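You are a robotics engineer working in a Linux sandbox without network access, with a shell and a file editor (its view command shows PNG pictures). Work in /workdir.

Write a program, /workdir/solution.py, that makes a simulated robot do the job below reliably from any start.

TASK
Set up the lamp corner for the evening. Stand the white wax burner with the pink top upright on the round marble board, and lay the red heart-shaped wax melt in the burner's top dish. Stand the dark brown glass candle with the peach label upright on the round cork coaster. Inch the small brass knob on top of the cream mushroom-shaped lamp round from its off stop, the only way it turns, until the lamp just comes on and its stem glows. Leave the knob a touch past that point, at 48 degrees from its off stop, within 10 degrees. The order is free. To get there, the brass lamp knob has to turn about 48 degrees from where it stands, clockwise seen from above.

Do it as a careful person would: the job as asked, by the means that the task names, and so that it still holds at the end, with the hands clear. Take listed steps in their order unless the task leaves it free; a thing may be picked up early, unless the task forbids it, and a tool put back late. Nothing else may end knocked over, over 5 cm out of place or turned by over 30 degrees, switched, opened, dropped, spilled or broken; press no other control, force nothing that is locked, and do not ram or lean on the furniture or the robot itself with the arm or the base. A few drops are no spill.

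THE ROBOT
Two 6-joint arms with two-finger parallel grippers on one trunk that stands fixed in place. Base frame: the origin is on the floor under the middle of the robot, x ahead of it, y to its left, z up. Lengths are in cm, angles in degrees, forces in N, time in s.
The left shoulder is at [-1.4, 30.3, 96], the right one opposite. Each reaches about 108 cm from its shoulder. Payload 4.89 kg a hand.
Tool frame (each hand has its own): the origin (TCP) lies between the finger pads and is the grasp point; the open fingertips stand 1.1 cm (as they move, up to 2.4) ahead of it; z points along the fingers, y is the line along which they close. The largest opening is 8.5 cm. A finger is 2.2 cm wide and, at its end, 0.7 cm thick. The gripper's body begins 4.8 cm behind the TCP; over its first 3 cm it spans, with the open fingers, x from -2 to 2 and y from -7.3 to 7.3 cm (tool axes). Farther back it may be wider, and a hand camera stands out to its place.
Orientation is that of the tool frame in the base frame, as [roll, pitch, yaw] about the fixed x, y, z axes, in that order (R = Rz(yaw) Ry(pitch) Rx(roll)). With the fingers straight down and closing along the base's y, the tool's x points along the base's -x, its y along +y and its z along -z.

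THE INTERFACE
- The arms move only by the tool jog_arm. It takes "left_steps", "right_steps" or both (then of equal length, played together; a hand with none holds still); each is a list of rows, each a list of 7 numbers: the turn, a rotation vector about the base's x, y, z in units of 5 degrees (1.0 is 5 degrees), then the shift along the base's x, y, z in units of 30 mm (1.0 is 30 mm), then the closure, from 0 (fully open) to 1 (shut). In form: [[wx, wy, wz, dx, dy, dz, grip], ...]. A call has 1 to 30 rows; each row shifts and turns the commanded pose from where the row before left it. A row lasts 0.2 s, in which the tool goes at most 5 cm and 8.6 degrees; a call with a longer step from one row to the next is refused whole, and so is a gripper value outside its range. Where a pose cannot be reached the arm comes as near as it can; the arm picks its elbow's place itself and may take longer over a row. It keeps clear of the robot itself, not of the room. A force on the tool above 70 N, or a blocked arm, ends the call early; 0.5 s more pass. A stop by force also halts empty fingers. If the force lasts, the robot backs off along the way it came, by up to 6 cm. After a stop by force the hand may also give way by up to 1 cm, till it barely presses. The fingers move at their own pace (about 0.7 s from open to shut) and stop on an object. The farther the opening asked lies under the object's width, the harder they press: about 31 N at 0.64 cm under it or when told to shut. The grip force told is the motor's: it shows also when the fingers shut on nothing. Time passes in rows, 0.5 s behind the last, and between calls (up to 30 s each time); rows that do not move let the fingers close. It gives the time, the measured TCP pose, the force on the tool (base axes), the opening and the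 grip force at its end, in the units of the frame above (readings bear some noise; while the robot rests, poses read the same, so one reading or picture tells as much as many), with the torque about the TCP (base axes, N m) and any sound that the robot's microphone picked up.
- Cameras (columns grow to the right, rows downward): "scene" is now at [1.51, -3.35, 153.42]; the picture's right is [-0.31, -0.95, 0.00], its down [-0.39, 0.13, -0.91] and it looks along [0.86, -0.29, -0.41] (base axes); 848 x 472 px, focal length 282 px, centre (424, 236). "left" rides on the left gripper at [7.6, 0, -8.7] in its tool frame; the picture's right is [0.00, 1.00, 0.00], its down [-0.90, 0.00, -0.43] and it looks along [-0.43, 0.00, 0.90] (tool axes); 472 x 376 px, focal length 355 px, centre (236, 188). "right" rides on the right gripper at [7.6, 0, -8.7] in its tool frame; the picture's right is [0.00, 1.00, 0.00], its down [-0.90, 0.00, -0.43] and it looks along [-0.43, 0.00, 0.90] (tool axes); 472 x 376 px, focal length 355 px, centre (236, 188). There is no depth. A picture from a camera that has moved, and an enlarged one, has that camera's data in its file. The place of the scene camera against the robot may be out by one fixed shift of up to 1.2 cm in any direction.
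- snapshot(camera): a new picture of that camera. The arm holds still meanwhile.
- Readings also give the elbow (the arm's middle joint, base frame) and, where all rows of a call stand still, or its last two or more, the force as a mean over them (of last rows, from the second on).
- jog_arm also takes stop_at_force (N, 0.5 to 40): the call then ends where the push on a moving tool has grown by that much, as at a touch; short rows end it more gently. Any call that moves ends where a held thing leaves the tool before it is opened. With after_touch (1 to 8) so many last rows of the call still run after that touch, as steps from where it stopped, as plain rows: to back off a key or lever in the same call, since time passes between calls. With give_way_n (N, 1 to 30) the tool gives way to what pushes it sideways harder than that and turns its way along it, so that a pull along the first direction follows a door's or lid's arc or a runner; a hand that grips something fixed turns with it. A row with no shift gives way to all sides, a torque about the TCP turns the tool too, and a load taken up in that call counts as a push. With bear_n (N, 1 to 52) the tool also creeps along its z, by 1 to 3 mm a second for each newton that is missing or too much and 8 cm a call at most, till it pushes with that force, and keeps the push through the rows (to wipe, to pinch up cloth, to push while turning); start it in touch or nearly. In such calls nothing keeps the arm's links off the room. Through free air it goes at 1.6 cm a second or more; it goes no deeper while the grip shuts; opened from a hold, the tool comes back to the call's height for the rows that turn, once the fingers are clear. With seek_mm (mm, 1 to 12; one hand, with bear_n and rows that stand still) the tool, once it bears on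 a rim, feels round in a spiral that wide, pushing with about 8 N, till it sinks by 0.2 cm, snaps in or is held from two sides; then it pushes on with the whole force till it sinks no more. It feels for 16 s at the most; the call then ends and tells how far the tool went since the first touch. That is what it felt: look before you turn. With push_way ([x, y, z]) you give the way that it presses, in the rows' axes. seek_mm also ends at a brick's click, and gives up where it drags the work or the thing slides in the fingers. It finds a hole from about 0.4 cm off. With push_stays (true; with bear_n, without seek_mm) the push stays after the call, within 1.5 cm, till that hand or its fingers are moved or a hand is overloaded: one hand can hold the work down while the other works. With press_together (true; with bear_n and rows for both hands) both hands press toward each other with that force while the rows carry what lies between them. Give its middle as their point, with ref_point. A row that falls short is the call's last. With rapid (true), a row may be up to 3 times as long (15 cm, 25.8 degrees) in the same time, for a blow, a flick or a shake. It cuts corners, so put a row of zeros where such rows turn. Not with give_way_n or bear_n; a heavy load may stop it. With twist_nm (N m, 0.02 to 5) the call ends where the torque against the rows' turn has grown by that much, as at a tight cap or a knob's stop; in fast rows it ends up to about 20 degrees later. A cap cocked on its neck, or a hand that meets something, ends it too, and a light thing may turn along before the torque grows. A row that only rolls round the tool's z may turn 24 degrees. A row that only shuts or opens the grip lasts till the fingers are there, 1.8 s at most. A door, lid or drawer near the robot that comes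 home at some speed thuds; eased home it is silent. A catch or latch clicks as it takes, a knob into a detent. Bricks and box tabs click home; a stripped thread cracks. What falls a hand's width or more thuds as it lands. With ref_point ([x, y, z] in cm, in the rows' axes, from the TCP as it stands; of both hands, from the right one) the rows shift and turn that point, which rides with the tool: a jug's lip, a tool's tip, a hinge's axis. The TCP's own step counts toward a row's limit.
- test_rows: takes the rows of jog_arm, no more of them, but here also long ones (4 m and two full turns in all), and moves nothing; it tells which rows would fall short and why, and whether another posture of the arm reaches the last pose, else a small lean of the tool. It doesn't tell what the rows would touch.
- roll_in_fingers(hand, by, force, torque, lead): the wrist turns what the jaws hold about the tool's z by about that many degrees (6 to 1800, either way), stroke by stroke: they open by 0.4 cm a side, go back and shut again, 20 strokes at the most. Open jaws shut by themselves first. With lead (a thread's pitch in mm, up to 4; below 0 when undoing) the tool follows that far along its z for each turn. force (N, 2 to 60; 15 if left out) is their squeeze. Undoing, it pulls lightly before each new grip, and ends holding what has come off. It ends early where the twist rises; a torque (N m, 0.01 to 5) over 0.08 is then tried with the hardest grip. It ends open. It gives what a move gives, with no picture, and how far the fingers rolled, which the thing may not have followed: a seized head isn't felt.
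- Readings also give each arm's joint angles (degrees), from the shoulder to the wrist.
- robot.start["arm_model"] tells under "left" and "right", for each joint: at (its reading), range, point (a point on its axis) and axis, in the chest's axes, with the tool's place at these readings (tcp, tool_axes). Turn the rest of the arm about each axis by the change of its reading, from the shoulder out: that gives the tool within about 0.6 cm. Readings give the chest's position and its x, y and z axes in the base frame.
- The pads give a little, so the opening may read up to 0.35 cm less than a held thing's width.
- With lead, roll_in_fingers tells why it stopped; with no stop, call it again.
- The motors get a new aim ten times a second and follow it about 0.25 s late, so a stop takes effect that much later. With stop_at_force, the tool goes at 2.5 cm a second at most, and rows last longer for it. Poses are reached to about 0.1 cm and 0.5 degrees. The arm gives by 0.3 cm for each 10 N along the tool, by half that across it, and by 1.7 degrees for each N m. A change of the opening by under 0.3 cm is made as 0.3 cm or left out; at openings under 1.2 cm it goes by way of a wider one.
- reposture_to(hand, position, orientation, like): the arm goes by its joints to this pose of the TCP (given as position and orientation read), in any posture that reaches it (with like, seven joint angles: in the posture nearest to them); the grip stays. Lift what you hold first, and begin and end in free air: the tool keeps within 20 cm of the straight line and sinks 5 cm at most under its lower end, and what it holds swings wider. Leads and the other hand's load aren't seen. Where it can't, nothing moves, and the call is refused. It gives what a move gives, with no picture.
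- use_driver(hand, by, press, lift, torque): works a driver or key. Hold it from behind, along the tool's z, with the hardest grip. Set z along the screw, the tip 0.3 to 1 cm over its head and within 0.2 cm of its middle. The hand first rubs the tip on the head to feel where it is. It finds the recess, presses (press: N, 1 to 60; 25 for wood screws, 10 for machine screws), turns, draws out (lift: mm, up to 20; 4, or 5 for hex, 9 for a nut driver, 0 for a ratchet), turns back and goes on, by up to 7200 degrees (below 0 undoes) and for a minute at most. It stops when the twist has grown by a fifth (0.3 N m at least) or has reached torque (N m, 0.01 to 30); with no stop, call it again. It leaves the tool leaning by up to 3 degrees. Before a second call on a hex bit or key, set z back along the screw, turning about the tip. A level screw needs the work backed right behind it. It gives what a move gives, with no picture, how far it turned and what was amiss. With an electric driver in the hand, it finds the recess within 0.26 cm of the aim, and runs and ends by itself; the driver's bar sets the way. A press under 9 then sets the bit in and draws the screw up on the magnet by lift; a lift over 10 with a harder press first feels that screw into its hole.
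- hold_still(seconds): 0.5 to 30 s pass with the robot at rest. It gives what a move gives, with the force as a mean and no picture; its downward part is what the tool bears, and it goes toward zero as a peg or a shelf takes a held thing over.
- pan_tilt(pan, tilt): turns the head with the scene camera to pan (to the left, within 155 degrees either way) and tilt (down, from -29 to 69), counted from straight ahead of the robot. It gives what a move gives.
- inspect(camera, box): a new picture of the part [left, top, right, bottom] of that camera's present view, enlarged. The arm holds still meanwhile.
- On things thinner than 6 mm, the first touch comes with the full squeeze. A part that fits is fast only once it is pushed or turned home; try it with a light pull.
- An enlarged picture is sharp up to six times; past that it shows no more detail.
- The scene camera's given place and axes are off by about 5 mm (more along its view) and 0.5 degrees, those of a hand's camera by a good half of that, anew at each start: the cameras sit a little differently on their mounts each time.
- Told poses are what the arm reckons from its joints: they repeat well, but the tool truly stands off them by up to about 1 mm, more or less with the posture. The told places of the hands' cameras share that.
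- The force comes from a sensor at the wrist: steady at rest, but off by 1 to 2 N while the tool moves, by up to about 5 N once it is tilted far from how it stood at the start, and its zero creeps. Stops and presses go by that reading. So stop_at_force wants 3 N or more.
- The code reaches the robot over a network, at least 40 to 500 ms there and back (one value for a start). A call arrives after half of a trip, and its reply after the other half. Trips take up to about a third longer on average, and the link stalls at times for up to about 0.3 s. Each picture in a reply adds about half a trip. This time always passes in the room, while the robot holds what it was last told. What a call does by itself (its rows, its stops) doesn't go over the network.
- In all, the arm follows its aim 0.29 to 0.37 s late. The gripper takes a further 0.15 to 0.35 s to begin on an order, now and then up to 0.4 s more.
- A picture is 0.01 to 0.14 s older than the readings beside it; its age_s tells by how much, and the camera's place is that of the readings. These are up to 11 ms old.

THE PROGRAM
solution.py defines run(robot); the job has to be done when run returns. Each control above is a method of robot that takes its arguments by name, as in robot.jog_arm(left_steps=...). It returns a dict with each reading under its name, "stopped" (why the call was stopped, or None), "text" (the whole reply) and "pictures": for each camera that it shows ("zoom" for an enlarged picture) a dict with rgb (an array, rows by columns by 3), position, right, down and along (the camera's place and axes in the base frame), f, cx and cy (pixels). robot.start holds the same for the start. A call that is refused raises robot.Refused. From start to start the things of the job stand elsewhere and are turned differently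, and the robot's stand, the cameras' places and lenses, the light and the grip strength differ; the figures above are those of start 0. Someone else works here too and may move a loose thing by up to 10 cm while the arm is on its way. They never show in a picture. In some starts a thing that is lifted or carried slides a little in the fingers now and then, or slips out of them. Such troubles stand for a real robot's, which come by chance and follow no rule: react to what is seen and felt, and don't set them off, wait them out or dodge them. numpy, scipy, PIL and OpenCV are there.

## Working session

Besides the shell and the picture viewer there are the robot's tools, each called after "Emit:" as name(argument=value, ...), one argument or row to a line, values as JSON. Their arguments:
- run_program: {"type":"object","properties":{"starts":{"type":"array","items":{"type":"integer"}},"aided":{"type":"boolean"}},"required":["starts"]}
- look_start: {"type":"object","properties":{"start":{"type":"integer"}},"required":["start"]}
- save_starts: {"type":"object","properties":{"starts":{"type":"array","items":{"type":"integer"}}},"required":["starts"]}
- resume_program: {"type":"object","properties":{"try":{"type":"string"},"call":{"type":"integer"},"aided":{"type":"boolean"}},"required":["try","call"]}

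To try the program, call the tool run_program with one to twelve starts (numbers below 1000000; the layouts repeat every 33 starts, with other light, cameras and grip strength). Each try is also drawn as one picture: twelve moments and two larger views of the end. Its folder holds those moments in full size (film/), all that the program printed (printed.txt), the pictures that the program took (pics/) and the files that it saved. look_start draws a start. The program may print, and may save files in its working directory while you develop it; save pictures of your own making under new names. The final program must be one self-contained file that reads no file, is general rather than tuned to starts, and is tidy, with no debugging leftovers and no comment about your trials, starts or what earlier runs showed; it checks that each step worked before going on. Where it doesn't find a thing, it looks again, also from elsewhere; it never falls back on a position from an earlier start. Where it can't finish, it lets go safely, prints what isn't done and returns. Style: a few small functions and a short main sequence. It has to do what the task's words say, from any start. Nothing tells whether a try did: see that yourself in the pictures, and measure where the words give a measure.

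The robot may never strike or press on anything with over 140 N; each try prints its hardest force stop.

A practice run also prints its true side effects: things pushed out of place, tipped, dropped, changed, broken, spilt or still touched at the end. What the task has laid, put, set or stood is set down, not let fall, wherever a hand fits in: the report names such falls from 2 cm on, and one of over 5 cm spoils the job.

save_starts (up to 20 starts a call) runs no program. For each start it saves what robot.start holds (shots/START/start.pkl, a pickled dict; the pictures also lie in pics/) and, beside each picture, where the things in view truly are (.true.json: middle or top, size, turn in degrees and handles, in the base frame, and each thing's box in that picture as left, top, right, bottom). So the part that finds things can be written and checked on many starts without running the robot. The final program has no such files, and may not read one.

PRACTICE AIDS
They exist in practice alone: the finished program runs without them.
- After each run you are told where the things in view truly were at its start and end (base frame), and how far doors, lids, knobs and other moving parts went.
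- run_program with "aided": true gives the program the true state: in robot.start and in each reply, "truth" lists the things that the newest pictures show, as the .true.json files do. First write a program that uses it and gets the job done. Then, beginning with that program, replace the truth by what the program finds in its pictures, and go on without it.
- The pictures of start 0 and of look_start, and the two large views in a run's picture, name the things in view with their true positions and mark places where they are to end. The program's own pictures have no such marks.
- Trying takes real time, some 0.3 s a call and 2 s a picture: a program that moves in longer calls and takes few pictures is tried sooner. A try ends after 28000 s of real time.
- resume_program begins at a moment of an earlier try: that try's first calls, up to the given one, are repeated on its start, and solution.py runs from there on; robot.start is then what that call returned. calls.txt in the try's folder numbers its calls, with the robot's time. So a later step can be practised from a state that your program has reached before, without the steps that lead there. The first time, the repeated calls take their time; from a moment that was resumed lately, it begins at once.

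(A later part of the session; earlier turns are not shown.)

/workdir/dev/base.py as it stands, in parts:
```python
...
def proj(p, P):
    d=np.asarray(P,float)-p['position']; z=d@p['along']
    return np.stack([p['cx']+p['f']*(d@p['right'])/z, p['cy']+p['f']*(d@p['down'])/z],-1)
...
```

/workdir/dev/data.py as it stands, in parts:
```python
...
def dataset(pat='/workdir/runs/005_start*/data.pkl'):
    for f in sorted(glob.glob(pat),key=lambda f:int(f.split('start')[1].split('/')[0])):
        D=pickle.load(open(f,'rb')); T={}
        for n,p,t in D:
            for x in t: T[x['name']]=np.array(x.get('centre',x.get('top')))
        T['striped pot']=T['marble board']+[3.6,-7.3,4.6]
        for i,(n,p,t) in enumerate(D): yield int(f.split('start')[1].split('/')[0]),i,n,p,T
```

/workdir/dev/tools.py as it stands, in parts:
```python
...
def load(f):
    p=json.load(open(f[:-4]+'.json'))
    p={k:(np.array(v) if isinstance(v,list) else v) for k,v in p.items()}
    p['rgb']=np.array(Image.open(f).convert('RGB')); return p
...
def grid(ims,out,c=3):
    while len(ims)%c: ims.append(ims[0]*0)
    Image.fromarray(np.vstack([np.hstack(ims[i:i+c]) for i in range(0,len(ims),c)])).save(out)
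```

```bash
cd /workdir; cat > dev/see.py <<'E'
import numpy as np, cv2
from functools import lru_cache

def project(picture, points):
    d = np.asarray(points, float) - picture["position"]
    depth = np.maximum(d @ picture["along"], 1e-3)
    return np.stack([picture["cx"] + picture["f"] * (d @ picture["right"]) / depth,
                     picture["cy"] + picture["f"] * (d @ picture["down"]) / depth], -1)

def ramp(values, zero, one):
    return np.clip((values - zero) / (one - zero), 0, 1)

def colours(picture):
    if "colours" not in picture:
        rgb = cv2.GaussianBlur(picture["rgb"].astype(np.float32), (0, 0), 0.7) / 255
        hue, sat, val = cv2.split(cv2.cvtColor(rgb, cv2.COLOR_RGB2HSV))
        hue = (hue + 90) % 360 - 90
        lit = ramp(val, 0.06, 0.12)
        rosy = ramp(hue, 17, 10) * ramp(hue, -45, -30) * ramp(sat, 0.25, 0.38) * lit
        log = np.log(rgb + 0.04)
        picture["colours"] = {
            "log": log,
            "rosy": rosy,
            "red": rosy * ramp(sat, 0.6, 0.74),
            "yellow": ramp(hue, 30, 36) * ramp(hue, 75, 62) * ramp(sat, 0.45, 0.6) * lit,
            "grey": ramp(sat, 0.58, 0.45) * lit,
            "teal": ramp(hue, 120, 145) * ramp(hue, 215, 195) * ramp(sat, 0.25, 0.4) * lit,
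            "cool": np.clip(log[..., 1] - log[..., 0], -0.6, 0),
            "light": log[..., 0]}
    return picture["colours"]

class Plan:
    """A picture as seen from straight above"""
    def __init__(self, picture, centre, half, cell):
        self.picture, self.cell, self.base = picture, cell, centre[2]
        steps = np.arange(-half, half + cell / 2, cell)
        self.xy = np.stack(np.meshgrid(centre[0] + steps, centre[1] + steps, indexing="ij"), -1)
        self.pixels = {}

    def layer(self, colour, height):
        if height not in self.pixels:
            z = np.full(self.xy.shape[:2] + (1,), self.base + height)
            self.pixels[height] = project(self.picture, np.dstack([self.xy, z])).astype(np.float32) - 0.5
        return cv2.remap(colours(self.picture)[colour], self.pixels[height], None, cv2.INTER_LINEAR,
                         borderMode=cv2.BORDER_REPLICATE if colour in('log','cool','light') else cv2.BORDER_CONSTANT)

    def kernel(self, inner, outer):
        n = int(outer / self.cell) + 1
        x, y = np.mgrid[-n:n + 1, -n:n + 1] * self.cell
        r = np.hypot(x, y)
        weight = ramp(outer - r, -self.cell / 2, self.cell / 2) * ramp(r - inner, -self.cell / 2, self.cell / 2)
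        return weight / weight.sum(), np.arctan2(y, x)

    def ring(self, colour, height, inner, outer):
        return cv2.filter2D(self.layer(colour, height), -1, self.kernel(inner, outer)[0])

    def circle(self, height, radius):
        layer = self.layer("log", height)
        gx, gy = (cv2.Sobel(layer, -1, *d) / (8 * self.cell) for d in ((0, 1), (1, 0)))
        xx, yy, xy = ((a * b).sum(-1) for a, b in ((gx, gx), (gy, gy), (gx, gy)))
        norm = xx + yy + 0.6
        weight, angle = self.kernel(radius - 0.06, radius + 0.06)
        return (cv2.filter2D((xx - yy) / norm, -1, weight * np.cos(2 * angle))
                + cv2.filter2D(2 * xy / norm, -1, weight * np.sin(2 * angle)))

    def step(self, colour, height, radius, width=0.4):
        return (self.ring(colour, height, radius - width, radius)
                - self.ring(colour, height, radius, radius + width))

def s_burner(v):
    outline = v.step("rosy", 10.5, 4.25) + v.step("rosy", 6.1, 4.2) + v.step("yellow", 8.4, 2.83)+v.circle(10.5,4.25)
    return outline / 2 * ramp(v.ring("yellow", 8.4, 1.5, 2.8), 0.05, 0.2) * ramp(v.ring("rosy", 10.5, 3.8, 4.2), 0.3, 0.6)
def s_candle(v):
    outline = v.circle(7.2, 2.8) + v.circle(5.8, 2.5) + v.circle(0.2,3.15) - v.step("light", 7.2, 2.8,0.25)
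    return outline/2 * ramp(v.ring("grey", 5.8, 0, 2.4), 0.2, 0.5) * ramp(v.ring("light", 5.0, 3.5, 5.5)-v.ring("light", 6.2, 2.6, 3.1),0,0.25)
def s_coaster(v):
    line = v.ring("cool", 0.6, 3.72, 3.98)
    return 6*np.minimum(line - v.ring("cool", 0.6, 3.3, 3.6), line - v.ring("cool", 0.6, 4.1, 4.45))
def s_melt(v):
    return v.ring("red", 0.6, 0, 1.3) - 1.5*v.ring("rosy", 0.6, 2.0, 2.7)
def s_board(v):
    return (v.step("grey", 0, 12.6) + v.step("grey", -1.6, 12.6) + v.circle(0, 12.6)) * ramp(v.ring("grey", 0, 0, 12), 0.1, 0.3)
def s_pot(v):
    return (v.ring("rosy", 9.2, 6.7, 7.1)-(v.ring("rosy", 9.2, 6.0, 6.5)+v.ring("rosy", 9.2, 7.3, 7.8))/2+v.circle(9.2,7.1)) * ramp(v.ring("grey", 9.2, 0, 6), 0.2, 0.5)*ramp(v.ring("rosy", 9.2, 6.7, 7.1),0.1,0.4)
def s_knob(v):
    return (v.step("yellow", 32, 2.65,0.3) + v.step("yellow", 30.5, 2.85,0.3)) * ramp(v.ring("grey", 29, 5, 9), 0.2, 0.5)*ramp(v.ring("yellow", 31.2, 0, 2.5), 0.3, 0.6)
def s_mug(v):
    return v.ring("teal", 4, 0, 4.2)
SC={'wax burner':(s_burner,91),'jar candle':(s_candle,91),'cork coaster':(s_coaster,91),'wax melt':(s_melt,91),'marble board':(s_board,92.6),'striped pot':(s_pot,92.6),'brass lamp knob':(s_knob,91)}
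E
cat > dev/test_see.py <<'E'
import sys; sys.path.insert(0,'/workdir/dev')
from see import *; from data import *
import time
from collections import defaultdict
names=[n for n in SC if any(a in n for a in sys.argv[1:])] or list(SC)
H={'wax burner':9,'jar candle':6,'cork coaster':.6,'wax melt':.6,'marble board':0,'striped pot':9,'brass lamp knob':31}
R=defaultdict(list); t0=time.time()
for s,i,n,p,T in dataset():
    if i==0: continue
    for name in names:
        f,z=SC[name]
        v=Plan(p,[82,-18,z],50,0.2); sc=f(v)
        d=np.linalg.norm(v.xy-T[name][:2],axis=-1)
        ins=(v.xy[...,0]>54)&(v.xy[...,0]<112)&(v.xy[...,1]<30)&(v.xy[...,1]>-64)
        near=d<(4.5 if name!='brass lamp knob' else 12)
        k=np.unravel_index(np.argmax(np.where(near,sc,-9)),sc.shape); kf=np.unravel_index(np.argmax(np.where(ins&(d>(7 if name!='brass lamp knob' else 16)),sc,-9)),sc.shape)
        uv=project(p,[*T[name][:2],z+H[name]]); h,w=p['rgb'].shape[:2]
        vis=(40<uv[0]<w-40)and(15<uv[1]<h-(30 if i<4 else 130)) or (n==name)
        v2=Plan(p,[*v.xy[k],z],16 if 'board' in name else 10,0.07); s2=f(v2); d2=np.linalg.norm(v2.xy-v.xy[k],axis=-1)
        k2=np.unravel_index(np.argmax(np.where(d2<1,s2,-9)),s2.shape)
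        R[name].append((s,i,vis,sc[k],s2[k2],*(v2.xy[k2]-T[name][:2]),sc[kf],*v.xy[kf]))
print('time',time.time()-t0)
np.set_printoptions(precision=2,suppress=True,linewidth=200)
for name,r in R.items():
    r=np.array(r); print('==',name)
    for lab,m in (('scene',r[:,1]<4),('hand',r[:,1]>=4)):
        q=r[m&(r[:,2]>0)]
        if len(q):
            e=np.hypot(q[:,5],q[:,6])
            print(lab,len(q),'score',np.percentile(q[:,3],[0,5,20,50,100]),'fine',np.percentile(q[:,4],[0,5,20,50,100]),'err',np.percentile(e,[50,90,100]),'mean',q[:,5:7].mean(0))
            print('   low',[(int(a[0]),int(a[1]),round(float(a[3]),2)) for a in q[np.argsort(q[:,3])[:5]]],' err',[(int(a[0]),int(a[1]),round(float(np.hypot(*a[5:7])),2)) for a in q[np.argsort(-e)[:4]]])
        q=r[m]; print('   false',[(int(a[0]),int(a[1]),round(float(a[7]),2),int(a[8]),int(a[9])) for a in q[np.argsort(-q[:,7])[:4]]])
E
python3 dev/test_see.py
```

```text
time 127.63621473312378
== wax burner
scene 36 score [0.69 0.72 0.74 0.78 0.9 ] fine [0.72 0.73 0.77 0.82 0.96] err [2.14 3.13 3.65] mean [1.29 0.01]
   low [(4, 3, 0.69), (12, 3, 0.71), (6, 3, 0.72), (4, 1, 0.72), (1, 3, 0.73)]  err [(4, 2, 3.65), (4, 3, 3.65), (4, 1, 3.65), (8, 2, 3.13)]
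   false [(4, 3, 0.02, 103, 2), (4, 1, 0.02, 103, 2), (4, 2, 0.02, 103, 2), (8, 1, 0.01, 85, -14)]
hand 35 score [0.   0.42 0.71 0.97 1.12] fine [0.   0.45 0.75 1.05 1.23] err [0.37 1.28 5.48] mean [-0.09 -0.09]
   low [(8, 9, -0.0), (7, 4, 0.38), (4, 5, 0.44), (9, 9, 0.61), (5, 9, 0.63)]  err [(8, 9, 5.48), (5, 9, 1.74), (2, 9, 1.69), (3, 9, 1.53)]
   false [(1, 4, 0.0, 54, -63), (1, 5, -0.0, 54, -63), (1, 6, -0.0, 54, -63), (1, 7, -0.0, 54, -63)]
== jar candle
scene 29 score [0.42 0.64 0.74 0.77 0.89] fine [0.47 0.65 0.79 0.84 0.99] err [1.72 2.37 2.63] mean [0.6  0.24]
   low [(12, 3, 0.42), (2, 3, 0.63), (5, 3, 0.67), (2, 2, 0.72), (7, 1, 0.73)]  err [(8, 2, 2.63), (8, 1, 2.5), (4, 1, 2.39), (9, 1, 2.36)]
   false [(8, 2, 0.36, 72, -11), (8, 1, 0.36, 72, -11), (1, 1, 0.32, 89, 29), (5, 2, 0.31, 79, -47)]
hand 36 score [0.6  0.67 0.73 0.78 1.09] fine [0.73 0.81 0.83 0.94 1.21] err [0.28 0.63 1.09] mean [ 0.12 -0.03]
   low [(10, 9, 0.6), (2, 9, 0.64), (6, 8, 0.68), (5, 9, 0.68), (7, 9, 0.7)]  err [(3, 9, 1.09), (2, 9, 0.77), (3, 8, 0.68), (10, 5, 0.64)]
   false [(11, 4, 0.39, 77, -41), (6, 10, 0.39, 84, 20), (1, 8, 0.38, 82, 20), (1, 4, 0.37, 78, -45)]
== cork coaster
scene 32 score [0.27 0.4  0.57 0.85 1.68] fine [0.34 0.49 0.66 0.96 1.92] err [1.76 3.02 3.09] mean [1.22 0.23]
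   low [(10, 3, 0.27), (10, 1, 0.39), (12, 3, 0.42), (10, 2, 0.45), (2, 3, 0.47)]  err [(9, 2, 3.09), (8, 1, 3.02), (8, 2, 3.02), (8, 3, 3.02)]
   false [(6, 1, 0.43, 100, 24), (1, 1, 0.41, 100, 26), (10, 1, 0.39, 101, 20), (5, 1, 0.37, 98, 27)]
hand 35 score [0.15 0.2  0.37 0.85 1.79] fine [0.17 0.22 0.43 0.96 1.95] err [0.33 0.65 1.43] mean [0.06 0.01]
   low [(10, 6, 0.15), (9, 6, 0.17), (10, 9, 0.22), (2, 6, 0.26), (9, 9, 0.29)]  err [(2, 9, 1.43), (10, 6, 0.85), (7, 5, 0.76), (3, 10, 0.65)]
   false [(7, 7, 0.28, 55, -12), (3, 8, 0.26, 92, -3), (6, 5, 0.24, 80, 8), (8, 10, 0.23, 83, -26)]
== wax melt
scene 31 score [0.9  0.92 0.96 0.97 0.99] fine [0.91 0.92 0.96 0.98 1.  ] err [1.62 2.51 2.66] mean [0.84 0.05]
   low [(4, 1, 0.9), (4, 3, 0.91), (4, 2, 0.92), (9, 2, 0.95), (10, 3, 0.95)]  err [(4, 3, 2.66), (4, 1, 2.59), (4, 2, 2.59), (9, 2, 2.51)]
   false [(10, 2, 0.24, 95, -58), (6, 2, 0.22, 93, -53), (2, 2, 0.22, 100, -63), (10, 3, 0.22, 95, -58)]
hand 40 score [0.69 0.8  0.92 0.96 0.99] fine [0.69 0.81 0.93 0.96 1.  ] err [0.42 0.75 1.81] mean [ 0.05 -0.06]
   low [(2, 9, 0.69), (12, 9, 0.75), (6, 9, 0.8), (4, 9, 0.81), (4, 4, 0.82)]  err [(2, 9, 1.81), (2, 5, 0.82), (7, 7, 0.81), (9, 9, 0.79)]
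   false [(8, 7, 0.59, 93, -14), (8, 9, 0.41, 87, -49), (6, 4, 0.4, 99, -7), (3, 8, 0.4, 73, -42)]
== marble board
scene 24 score [0.56 0.58 0.64 0.7  0.96] fine [0.61 0.62 0.68 0.72 0.99] err [1.35 2.28 2.76] mean [-0.55  0.61]
   low [(10, 2, 0.56), (9, 3, 0.57), (7, 3, 0.61), (6, 3, 0.64), (2, 3, 0.64)]  err [(12, 3, 2.76), (12, 2, 2.76), (5, 3, 2.28), (5, 2, 2.28)]
   false [(12, 1, 0.34, 89, 29), (5, 3, 0.31, 88, -61), (9, 2, 0.31, 99, -63), (9, 3, 0.31, 99, -63)]
hand 18 score [0.29 0.34 0.46 0.86 1.41] fine [0.3  0.36 0.48 0.88 1.48] err [0.46 1.07 1.48] mean [-0.25  0.2 ]
   low [(9, 9, 0.29), (12, 9, 0.35), (11, 9, 0.4), (2, 9, 0.46), (5, 9, 0.46)]  err [(5, 9, 1.48), (10, 4, 1.11), (7, 4, 1.05), (2, 9, 1.04)]
   false [(10, 4, 0.42, 82, -60), (4, 4, 0.41, 87, -42), (8, 4, 0.4, 88, -47), (3, 4, 0.39, 82, -42)]
== striped pot
scene 24 score [0.73 0.83 0.92 1.07 1.4 ] fine [0.74 0.88 0.93 1.09 1.4 ] err [2.44 3.49 3.5 ] mean [ 1.29 -0.33]
   low [(10, 2, 0.73), (10, 3, 0.82), (7, 3, 0.89), (4, 3, 0.9), (7, 2, 0.91)]  err [(4, 2, 3.5), (4, 3, 3.5), (10, 3, 3.49), (10, 2, 3.48)]
   false [(3, 2, 0.17, 66, -34), (3, 3, 0.17, 66, -34), (11, 3, 0.16, 68, -34), (5, 2, 0.14, 62, -32)]
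hand 11 score [1.19 1.19 1.22 1.25 1.36] fine [1.28 1.29 1.32 1.36 1.42] err [0.35 0.62 0.89] mean [-0.03  0.07]
   low [(9, 4, 1.19), (8, 4, 1.19), (7, 4, 1.22), (12, 4, 1.23), (1, 4, 1.23)]  err [(7, 4, 0.89), (12, 4, 0.62), (2, 4, 0.42), (9, 4, 0.38)]
   false [(4, 9, 0.2, 97, 3), (6, 9, 0.14, 88, -14), (12, 9, 0.13, 81, -17), (8, 9, 0.12, 74, -15)]
== brass lamp knob
scene 12 score [0.27 0.28 0.29 0.33 0.4 ] fine [0.29 0.29 0.31 0.35 0.43] err [3.12 4.97 5.14] mean [ 2.   -0.46]
   low [(5, 3, 0.27), (10, 3, 0.28), (9, 3, 0.29), (1, 3, 0.29), (8, 3, 0.3)]  err [(4, 3, 5.14), (10, 3, 5.0), (9, 3, 4.75), (7, 3, 4.58)]
   false [(1, 1, 0.0, 54, -63), (1, 2, -0.0, 54, -63), (1, 3, 0.0, 54, -63), (2, 1, 0.0, 54, -63)]
hand 24 score [0.56 0.57 0.65 0.74 0.86] fine [0.63 0.63 0.69 0.8  0.97] err [0.31 0.47 0.59] mean [-0.15 -0.11]
   low [(2, 12, 0.56), (2, 11, 0.56), (9, 11, 0.6), (1, 12, 0.61), (1, 11, 0.61)]  err [(12, 11, 0.59), (8, 12, 0.53), (1, 11, 0.47), (8, 11, 0.44)]
   false [(1, 4, -0.0, 54, -63), (1, 5, -0.0, 54, -63), (1, 6, 0.0, 54, -63), (1, 7, 0.0, 54, -63)]
```

```bash
cd /workdir; python3 - <<'E'
import sys; sys.path.insert(0,'/workdir/dev')
from tools import *
ims=[]
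for s,side in ((0,'right'),(3,'left'),(7,'right'),(12,'right')):
    st=pickle.load(open(f'shots/{s}/start.pkl','rb')); p=st['pictures'][side]
    R=Rot.from_euler('xyz',st[side+'_orientation'],degrees=True).as_matrix(); t=np.array(st[side+'_position'])
    print((p['position']-t)@R, p['along']@R)
    k=4; im=cv2.resize((255*(p['rgb']/255.)**0.55).astype(np.uint8),None,fx=k,fy=k,interpolation=cv2.INTER_CUBIC)
    for sg in (1,-1):
        for P in ([[1.1,4.25,-2.6],[1.1,4.25,1.1],[-1.1,4.25,1.1],[-1.1,4.25,-2.6]],[[1.1,4.25,1.1],[1.1,4.95,1.1],[1.1,4.95,-2.6]]):
            uv=proj(p,(np.array(P)*[1,sg,1])@R.T+t)*k
            cv2.polylines(im,[uv.round().astype(np.int32)],False,(0,255,0),1)
    ims.append(np.hstack([im[230*k:350*k,25*k:130*k],im[230*k:350*k,342*k:447*k]]))
grid(ims,'my/z.png',2)
E
```

```text
[ 7.67 -0.02 -8.58] [-4.305e-01  2.000e-04  9.027e-01]
[ 7.58464699  0.02463538 -8.80330751] [-0.4305254   0.00107525  0.90255228]
[ 7.60498081e+00  5.03074215e-03 -8.57676172e+00] [-4.30376077e-01  8.75422112e-04  9.02650074e-01]
[ 7.63 -0.04 -8.57] [-4.305e-01 -2.000e-04  9.026e-01]
```

View /workdir/my/z.png

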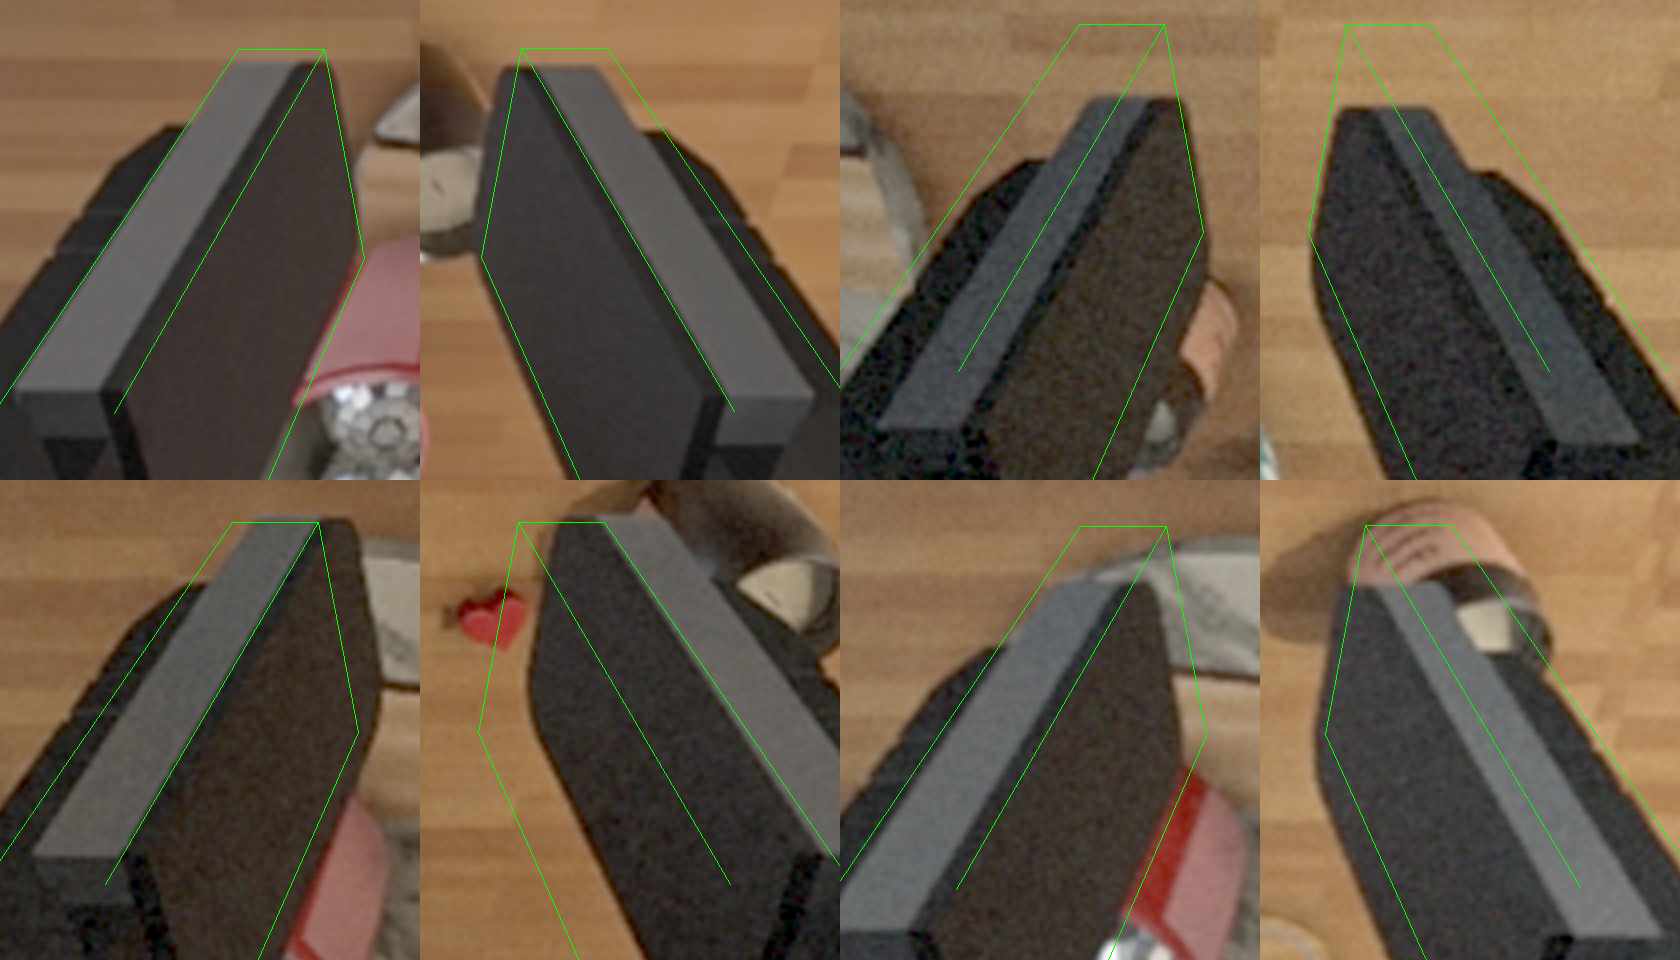

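```bash
cd /workdir; cat > dev/calib.py <<'E'
import sys; sys.path.insert(0,'/workdir/dev')
from see import *; from data import *
from scipy.ndimage import map_coordinates
from scipy.optimize import least_squares
from scipy.spatial.transform import Rotation as Rot
CAM=np.array([7.6,0,-8.7])
def toolframe(p):
    y=p['right']; z=0.9027*p['along']-0.4305*p['down']; x=np.cross(y,z)
    R=np.c_[x,y,z]; return p['position']-R@CAM,R
def mount_error(p,tcp,R):
    corners=np.array([[1.1,4.95,0.5],[1.1,4.95,1.1],[1.1,4.25,1.1],[-1.1,4.25,1.1],[-1.1,4.25,-1.5]])
    share=np.linspace(0.15,0.85,8)[:,None,None]
    rim=(corners[:-1]+share*np.diff(corners,axis=0)).reshape(-1,3)
    out=np.tile([[0,1,0],[0.6,0,0.8],[0,-1,0],[0,-1,0]],(8,1))*0.05
    rim,out=(np.vstack([a,a*[1,-1,1]]) for a in (rim,out))
    light=colours(p)['light']; shift=np.zeros(3)
    for step in (0.1,0.02):
        shifts=shift+np.mgrid[-10:11,-10:11,-10:11].reshape(3,-1).T*step
        a,b=(map_coordinates(light,(project(p,tcp+(rim+s*out-shifts[:,None])@R.T)-0.5).T[::-1],order=1) for s in (1,-1))
        score=np.tanh(2*(a-b)).mean(0); shift=shifts[score.argmax()]
    return shift,score.max()
if __name__=='__main__':
    np.set_printoptions(precision=2,suppress=True,linewidth=200)
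    from collections import defaultdict
    G=defaultdict(list)
    for s,i,n,p,T in dataset():
        if i<4: continue
        G[s,'left' if 8<=i<=10 else 'right'].append((i,n,p,T))
    E0=[];E1=[];diff=[]
    for (s,side),L in G.items():
        est=[mount_error(p,*toolframe(p)) for i,n,p,T in L]
        sh=np.array([e[0] for e in est]); m=np.median(sh,0)
        print(s,side,m,'maxdev',np.abs(sh-m).max(0),'minscore',round(min(e[1] for e in est),2))
        for i,n,p,T in L:
            n='brass lamp knob' if n=='knob' else n
            f,z=SC[n]; es=[]
            for k in (0,1):
                q=dict(p); q['position']=p['position']+k*toolframe(p)[1]@m
                v=Plan(q,[*T[n][:2],z],16 if 'board' in n else 10,0.07); s2=f(v); d2=np.linalg.norm(v.xy-T[n][:2],axis=-1)
                k2=np.unravel_index(np.argmax(np.where(d2<2.5,s2,-9)),s2.shape)
                R=toolframe(p)[1]; lat=R[:2,1]; e=v.xy[k2]-T[n][:2]; es+=[e@[lat[1],-lat[0]],e@lat]
            E0.append([i,*es])
    E0=np.array(E0)
    for i in range(4,13):
        q=E0[E0[:,0]==i][:,1:]; print(i,'raw mean',q[:,:2].mean(0),'sd',q[:,:2].std(0),'| cal mean',q[:,2:].mean(0),'sd',q[:,2:].std(0),'max',np.abs(q[:,2:]).max(0))
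E
python3 dev/calib.py
```

```text
1 right [ 0.48 -0.04 -0.35] maxdev [0.42 0.22 0.45] minscore 0.42
1 left [ 0.56 -0.04 -0.26] maxdev [0.42 0.22 0.54] minscore 0.42
2 right [ 0.54  0.04 -0.28] maxdev [0.4  0.24 0.5 ] minscore 0.51
2 left [ 0.34 -0.12  0.4 ] maxdev [0.12 0.02 0.18] minscore 0.49
3 right [0.32 0.17 0.13] maxdev [0.92 0.33 0.65] minscore 0.42
3 left [0.64 0.   0.04] maxdev [0.38 0.22 0.46] minscore 0.5
4 right [-0.26 -0.03  0.69] maxdev [0.34 0.23 0.57] minscore 0.47
4 left [ 0.1  -0.08  0.1 ] maxdev [0.04 0.   0.04] minscore 0.47
5 right [-0.04  0.    0.39] maxdev [0.38 0.22 0.45] minscore 0.46
5 left [ 0.18 -0.12  0.6 ] maxdev [0.42 0.22 0.4 ] minscore 0.49
6 right [0.24 0.06 0.12] maxdev [0.36 0.24 0.38] minscore 0.41
6 left [0.08 0.06 0.44] maxdev [0.22 0.   0.24] minscore 0.52
7 right [-0.18 -0.3   0.28] maxdev [0.36 0.22 0.5 ] minscore 0.43
7 left [ 0.16 -0.24 -0.18] maxdev [0.36 0.2  0.46] minscore 0.49
8 right [ 0.14 -0.08  0.63] maxdev [0.38 0.24 0.49] minscore 0.45
8 left [-0.06  0.02  0.44] maxdev [0.38 0.2  0.42] minscore 0.45
9 right [0.18 0.09 0.04] maxdev [0.38 0.23 0.5 ] minscore 0.39
9 left [-0.04  0.16  0.  ] maxdev [0.08 0.   0.14] minscore 0.45
10 right [-0.18 -0.16  0.68] maxdev [0.2  0.22 0.24] minscore 0.46
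10 left [-0.2  -0.02  0.08] maxdev [0.04 0.   0.1 ] minscore 0.54
11 right [ 0.29  0.11 -0.23] maxdev [0.35 0.25 0.51] minscore 0.42
11 left [-0.14 -0.18  0.62] maxdev [0.34 0.2  0.36] minscore 0.51
12 right [0.41 0.1  0.27] maxdev [0.41 0.22 0.41] minscore 0.44
12 left [0.14 0.08 0.1 ] maxdev [0.14 0.   0.06] minscore 0.58
4 raw mean [-0.31  0.14] sd [0.36 0.25] | cal mean [-0.51  0.09] sd [0.18 0.16] max [0.9  0.31]
5 raw mean [-0.05  0.04] sd [0.24 0.16] | cal mean [-0.33  0.04] sd [0.14 0.12] max [0.67 0.25]
6 raw mean [-0.05  0.04] sd [0.44 0.15] | cal mean [-0.4   0.03] sd [0.16 0.1 ] max [0.72 0.21]
7 raw mean [-0.06  0.05] sd [0.34 0.21] | cal mean [-0.31  0.06] sd [0.22 0.19] max [0.74 0.39]
8 raw mean [0.17 0.09] sd [0.29 0.14] | cal mean [-0.06  0.06] sd [0.07 0.08] max [0.15 0.17]
9 raw mean [0.19 0.06] sd [0.43 0.15] | cal mean [-0.08  0.01] sd [0.27 0.13] max [0.56 0.23]
10 raw mean [0.11 0.02] sd [0.31 0.14] | cal mean [-0.16 -0.01] sd [0.13 0.09] max [0.39 0.18]
11 raw mean [0.21 0.05] sd [0.29 0.17] | cal mean [-0.06  0.04] sd [0.12 0.08] max [0.3  0.27]
12 raw mean [0.16 0.02] sd [0.19 0.17] | cal mean [-0.09  0.01] sd [0.07 0.07] max [0.2  0.18]
```

```bash
cd /workdir; cat > dev/calib2.py <<'E'
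import sys; sys.path.insert(0,'/workdir/dev')
from calib import *
from collections import defaultdict
from scipy.optimize import minimize
np.set_printoptions(precision=3,suppress=True,linewidth=200)
G=defaultdict(list)
for s,i,n,p,T in dataset():
    if i>=4: G[s,'left' if 8<=i<=10 else 'right'].append((i,n,p,T))
# truth-based camera shift and finger outline, per camera
from PIL import Image
out=[];acc=[]
for (s,side),L in G.items():
    if side=='left': continue
    obs=[]
    for i,n,p,T in L:
        n='brass lamp knob' if n=='knob' else n
        if n=='marble board': n='striped pot'
        f,z=SC[n]; v=Plan(p,[*T[n][:2],z],10,0.07); s2=f(v); d2=np.linalg.norm(v.xy-T[n][:2],axis=-1)
        k2=np.unravel_index(np.argmax(np.where(d2<2.5,s2,-9)),s2.shape)
        h={'wax burner':8.4,'wax melt':0.6,'striped pot':9.2,'brass lamp knob':31.2}[n]
        obs.append((p,project(p,[*v.xy[k2],z+h]),np.array([*T[n][:2],z+h])))
    im=np.mean([colours(p)['light'] for i,n,p,T in L[:4]],0)
    acc.append(im)
# align the mean pictures on the first and show
ref=acc[0]; M=[]
mask=np.zeros(ref.shape,np.uint8); mask[240:,:125]=1; mask[240:,350:]=1
for im in acc:
    w=np.eye(2,3,dtype=np.float32)
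    (dx,dy),_=cv2.phaseCorrelate(np.float64(cv2.Laplacian(cv2.GaussianBlur(ref,(0,0),2),-1)*cv2.GaussianBlur(mask*1.,(0,0),3)),np.float64(cv2.Laplacian(cv2.GaussianBlur(im,(0,0),2),-1)*cv2.GaussianBlur(mask*1.,(0,0),3)))
    w[:,2]=dx,dy
    _,w=cv2.findTransformECC(ref,im,w,cv2.MOTION_AFFINE,(3,100,1e-6),mask,5); M.append(w)
Mm=np.mean(M,0); print(Mm); H=lambda m:np.vstack([m,[0,0,1]])
avg=np.mean([cv2.warpAffine(im,(H(w)@np.linalg.inv(H(Mm)))[:2],im.shape[::-1],flags=cv2.WARP_INVERSE_MAP|cv2.INTER_LINEAR,borderMode=cv2.BORDER_REPLICATE) for im,w in zip(acc,M)],0)
k=7; im=cv2.cvtColor(cv2.resize(np.clip((avg+2.8)*120,0,255).astype(np.uint8),None,fx=k,fy=k,interpolation=cv2.INTER_CUBIC),cv2.COLOR_GRAY2RGB)
p=G[1,'right'][0][2]; t,R=toolframe(p)
for sg in (1,-1):
    for P,c in (([[1.1,4.95,-2.6],[1.1,4.95,1.1],[1.1,4.25,1.1],[-1.1,4.25,1.1],[-1.1,4.25,-2.6]],(0,255,0)),([[1.08,4.95,-2.6],[1.08,4.95,1.],[1.08,4.2,1.],[-1.08,4.2,1.],[-1.08,4.2,-2.6]],(255,0,0))):
        cv2.polylines(im,[(project(p,(np.array(P)*[1,sg,1])@R.T+t)*k).round().astype(np.int32)],False,c,1)
Image.fromarray(np.hstack([im[230*k:350*k,20*k:130*k],im[230*k:350*k,342*k:452*k]])).save('my/z.png')
E
python3 dev/calib2.py
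```

```text
[[  1.06   -0.003 -14.155]
 [  0.      1.069 -17.19 ]]
```

View /workdir/my/z.png

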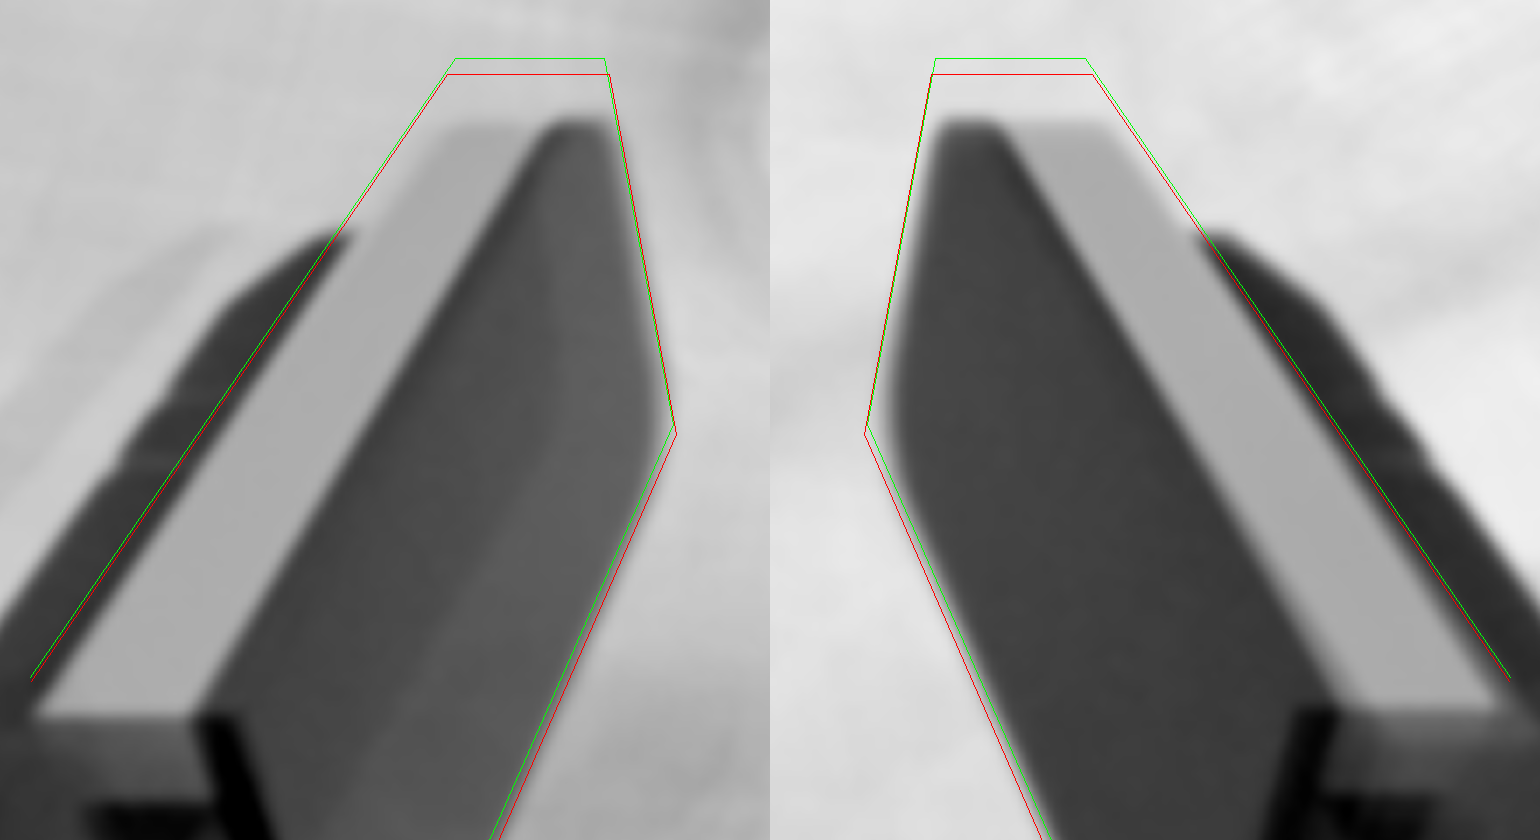

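```bash
cd /workdir; python3 - <<'E'
import sys; sys.path.insert(0,'/workdir/dev')
from calib import *
np.set_printoptions(precision=2,suppress=True)
p=dict(position=CAM,right=np.array([0,1.,0]),down=np.array([-.9027,0,-.4305]),along=np.array([-.4305,0,.9027]))
def bp(x,y,ax,val):
    u=20+x/7; v=230+y/7; d=p['along']+p['right']*(u-236)/355.2+p['down']*(v-188)/355.2
    return CAM+d*(val-CAM[ax])/d[ax]
for q in [(40,715),(195,715),(548,122),(603,122)]: print(bp(*q,0,1.1))
for q in [(603,122),(657,400),(648,470),(485,840)]: print(bp(*q,1,-4.25))
E
python3 - <<'E'
import re
s=open('/workdir/dev/calib.py').read()
a=s.index('def mount_error'); b=s.index("if __name__")
s=s[:a]+'''PAD=np.array([[1.1,4.85,-2.6],[1.1,4.36,-2.6],[1.1,4.4,0.72],[1.1,4.15,0.72],[-0.95,4.25,1.0],[-1.1,4.25,0.6],[-1.1,4.25,-1.6]])
def mount_error(p,tcp,R):
    share=np.linspace(0.2,0.8,6)[:,None,None]
    light=colours(p)['light']; shift=np.zeros(3)
    for step in (0.1,0.02):
        shifts=shift+np.mgrid[-10:11,-10:11,-10:11].reshape(3,-1).T*step
        score=0
        for pad in (PAD,PAD[::-1]*[1,-1,1]):
            corners=project(p,tcp+(pad-shifts[:,None])@R.T)-0.5
            sides=np.diff(corners,axis=1)
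            out=sides[...,::-1]*[-1,1]/np.linalg.norm(sides,axis=-1,keepdims=True)*15*max(step,0.06)
            rim=corners[:,:-1]+share[...,None]*sides
            a,b=(map_coordinates(light,(rim+s*out).T[::-1],order=1) for s in (1,-1))
            score=score+np.tanh(2*(a-b)).mean((0,2))/2
        shift=shifts[score.argmax()]
    return shift,score.max()
'''+s[b:]
s=s.replace("sides[...,::-1]*[-1,1]","sides[...,::-1]*[-1,1]")
open('/workdir/dev/calib.py','w').write(s)
E
python3 dev/calib.py
```

```text
[ 1.1  -4.83 -2.76]
[ 1.1  -4.32 -2.76]
[ 1.1  -4.33  0.58]
[ 1.1  -4.09  0.58]
[ 0.84 -4.25  0.96]
[-0.83 -4.25  0.97]
[-1.06 -4.25  0.72]
[-1.07 -4.25 -1.43]
1 right [ 0.39 -0.04 -0.41] maxdev [0.01 0.   0.01] minscore 0.69
1 left [ 0.06 -0.04  0.14] maxdev [0. 0. 0.] minscore 0.7
2 right [ 0.44  0.04 -0.42] maxdev [0.   0.02 0.  ] minscore 0.7
2 left [ 0.26 -0.12  0.24] maxdev [0.02 0.   0.02] minscore 0.7
3 right [0.14 0.22 0.04] maxdev [0.02 0.02 0.04] minscore 0.66
3 left [ 0.5   0.02 -0.14] maxdev [0.02 0.   0.02] minscore 0.67
4 right [-0.4  -0.04  0.55] maxdev [0.02 0.02 0.09] minscore 0.55
4 left [ 0.04 -0.08 -0.04] maxdev [0.02 0.02 0.02] minscore 0.66
5 right [-0.14  0.    0.3 ] maxdev [0.02 0.02 0.02] minscore 0.68
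5 left [ 0.08 -0.1   0.54] maxdev [0.02 0.   0.02] minscore 0.67
6 right [0.14 0.06 0.  ] maxdev [0.02 0.02 0.06] minscore 0.62
6 left [0.   0.06 0.28] maxdev [0. 0. 0.] minscore 0.73
7 right [-0.28 -0.3   0.16] maxdev [0.02 0.   0.02] minscore 0.64
7 left [-0.28 -0.04  0.12] maxdev [0.02 0.02 0.02] minscore 0.67
8 right [ 0.   -0.08  0.54] maxdev [0.02 0.   0.02] minscore 0.65
8 left [-0.16  0.04  0.4 ] maxdev [0.   0.   0.02] minscore 0.7
9 right [ 0.08  0.08 -0.1 ] maxdev [0.02 0.02 0.04] minscore 0.63
9 left [-0.04  0.14 -0.02] maxdev [0.02 0.02 0.02] minscore 0.71
10 right [-0.46 -0.14  0.8 ] maxdev [0. 0. 0.] minscore 0.62
10 left [-0.28 -0.02 -0.06] maxdev [0. 0. 0.] minscore 0.7
11 right [ 0.14  0.14 -0.3 ] maxdev [0.   0.   0.02] minscore 0.67
11 left [-0.28 -0.14  0.6 ] maxdev [0. 0. 0.] minscore 0.7
12 right [0.28 0.12 0.22] maxdev [0.02 0.02 0.02] minscore 0.55
12 left [ 0.06  0.08 -0.06] maxdev [0.   0.02 0.02] minscore 0.68
4 raw mean [-0.31  0.14] sd [0.36 0.25] | cal mean [-0.35  0.1 ] sd [0.15 0.17] max [0.67 0.31]
5 raw mean [-0.05  0.04] sd [0.24 0.16] | cal mean [-0.16  0.05] sd [0.12 0.13] max [0.39 0.25]
6 raw mean [-0.05  0.04] sd [0.44 0.15] | cal mean [-0.18  0.04] sd [0.16 0.11] max [0.56 0.25]
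7 raw mean [-0.06  0.05] sd [0.34 0.21] | cal mean [-0.14  0.07] sd [0.21 0.19] max [0.55 0.42]
8 raw mean [0.17 0.09] sd [0.29 0.14] | cal mean [0.09 0.05] sd [0.08 0.08] max [0.27 0.15]
9 raw mean [0.19 0.06] sd [0.43 0.15] | cal mean [0.14 0.04] sd [0.2  0.11] max [0.42 0.21]
10 raw mean [0.11 0.02] sd [0.31 0.14] | cal mean [0.02 0.01] sd [0.13 0.08] max [0.28 0.12]
11 raw mean [0.21 0.05] sd [0.29 0.17] | cal mean [0.17 0.05] sd [0.1  0.08] max [0.36 0.25]
12 raw mean [0.16 0.02] sd [0.19 0.17] | cal mean [0.08 0.02] sd [0.05 0.06] max [0.14 0.16]
```

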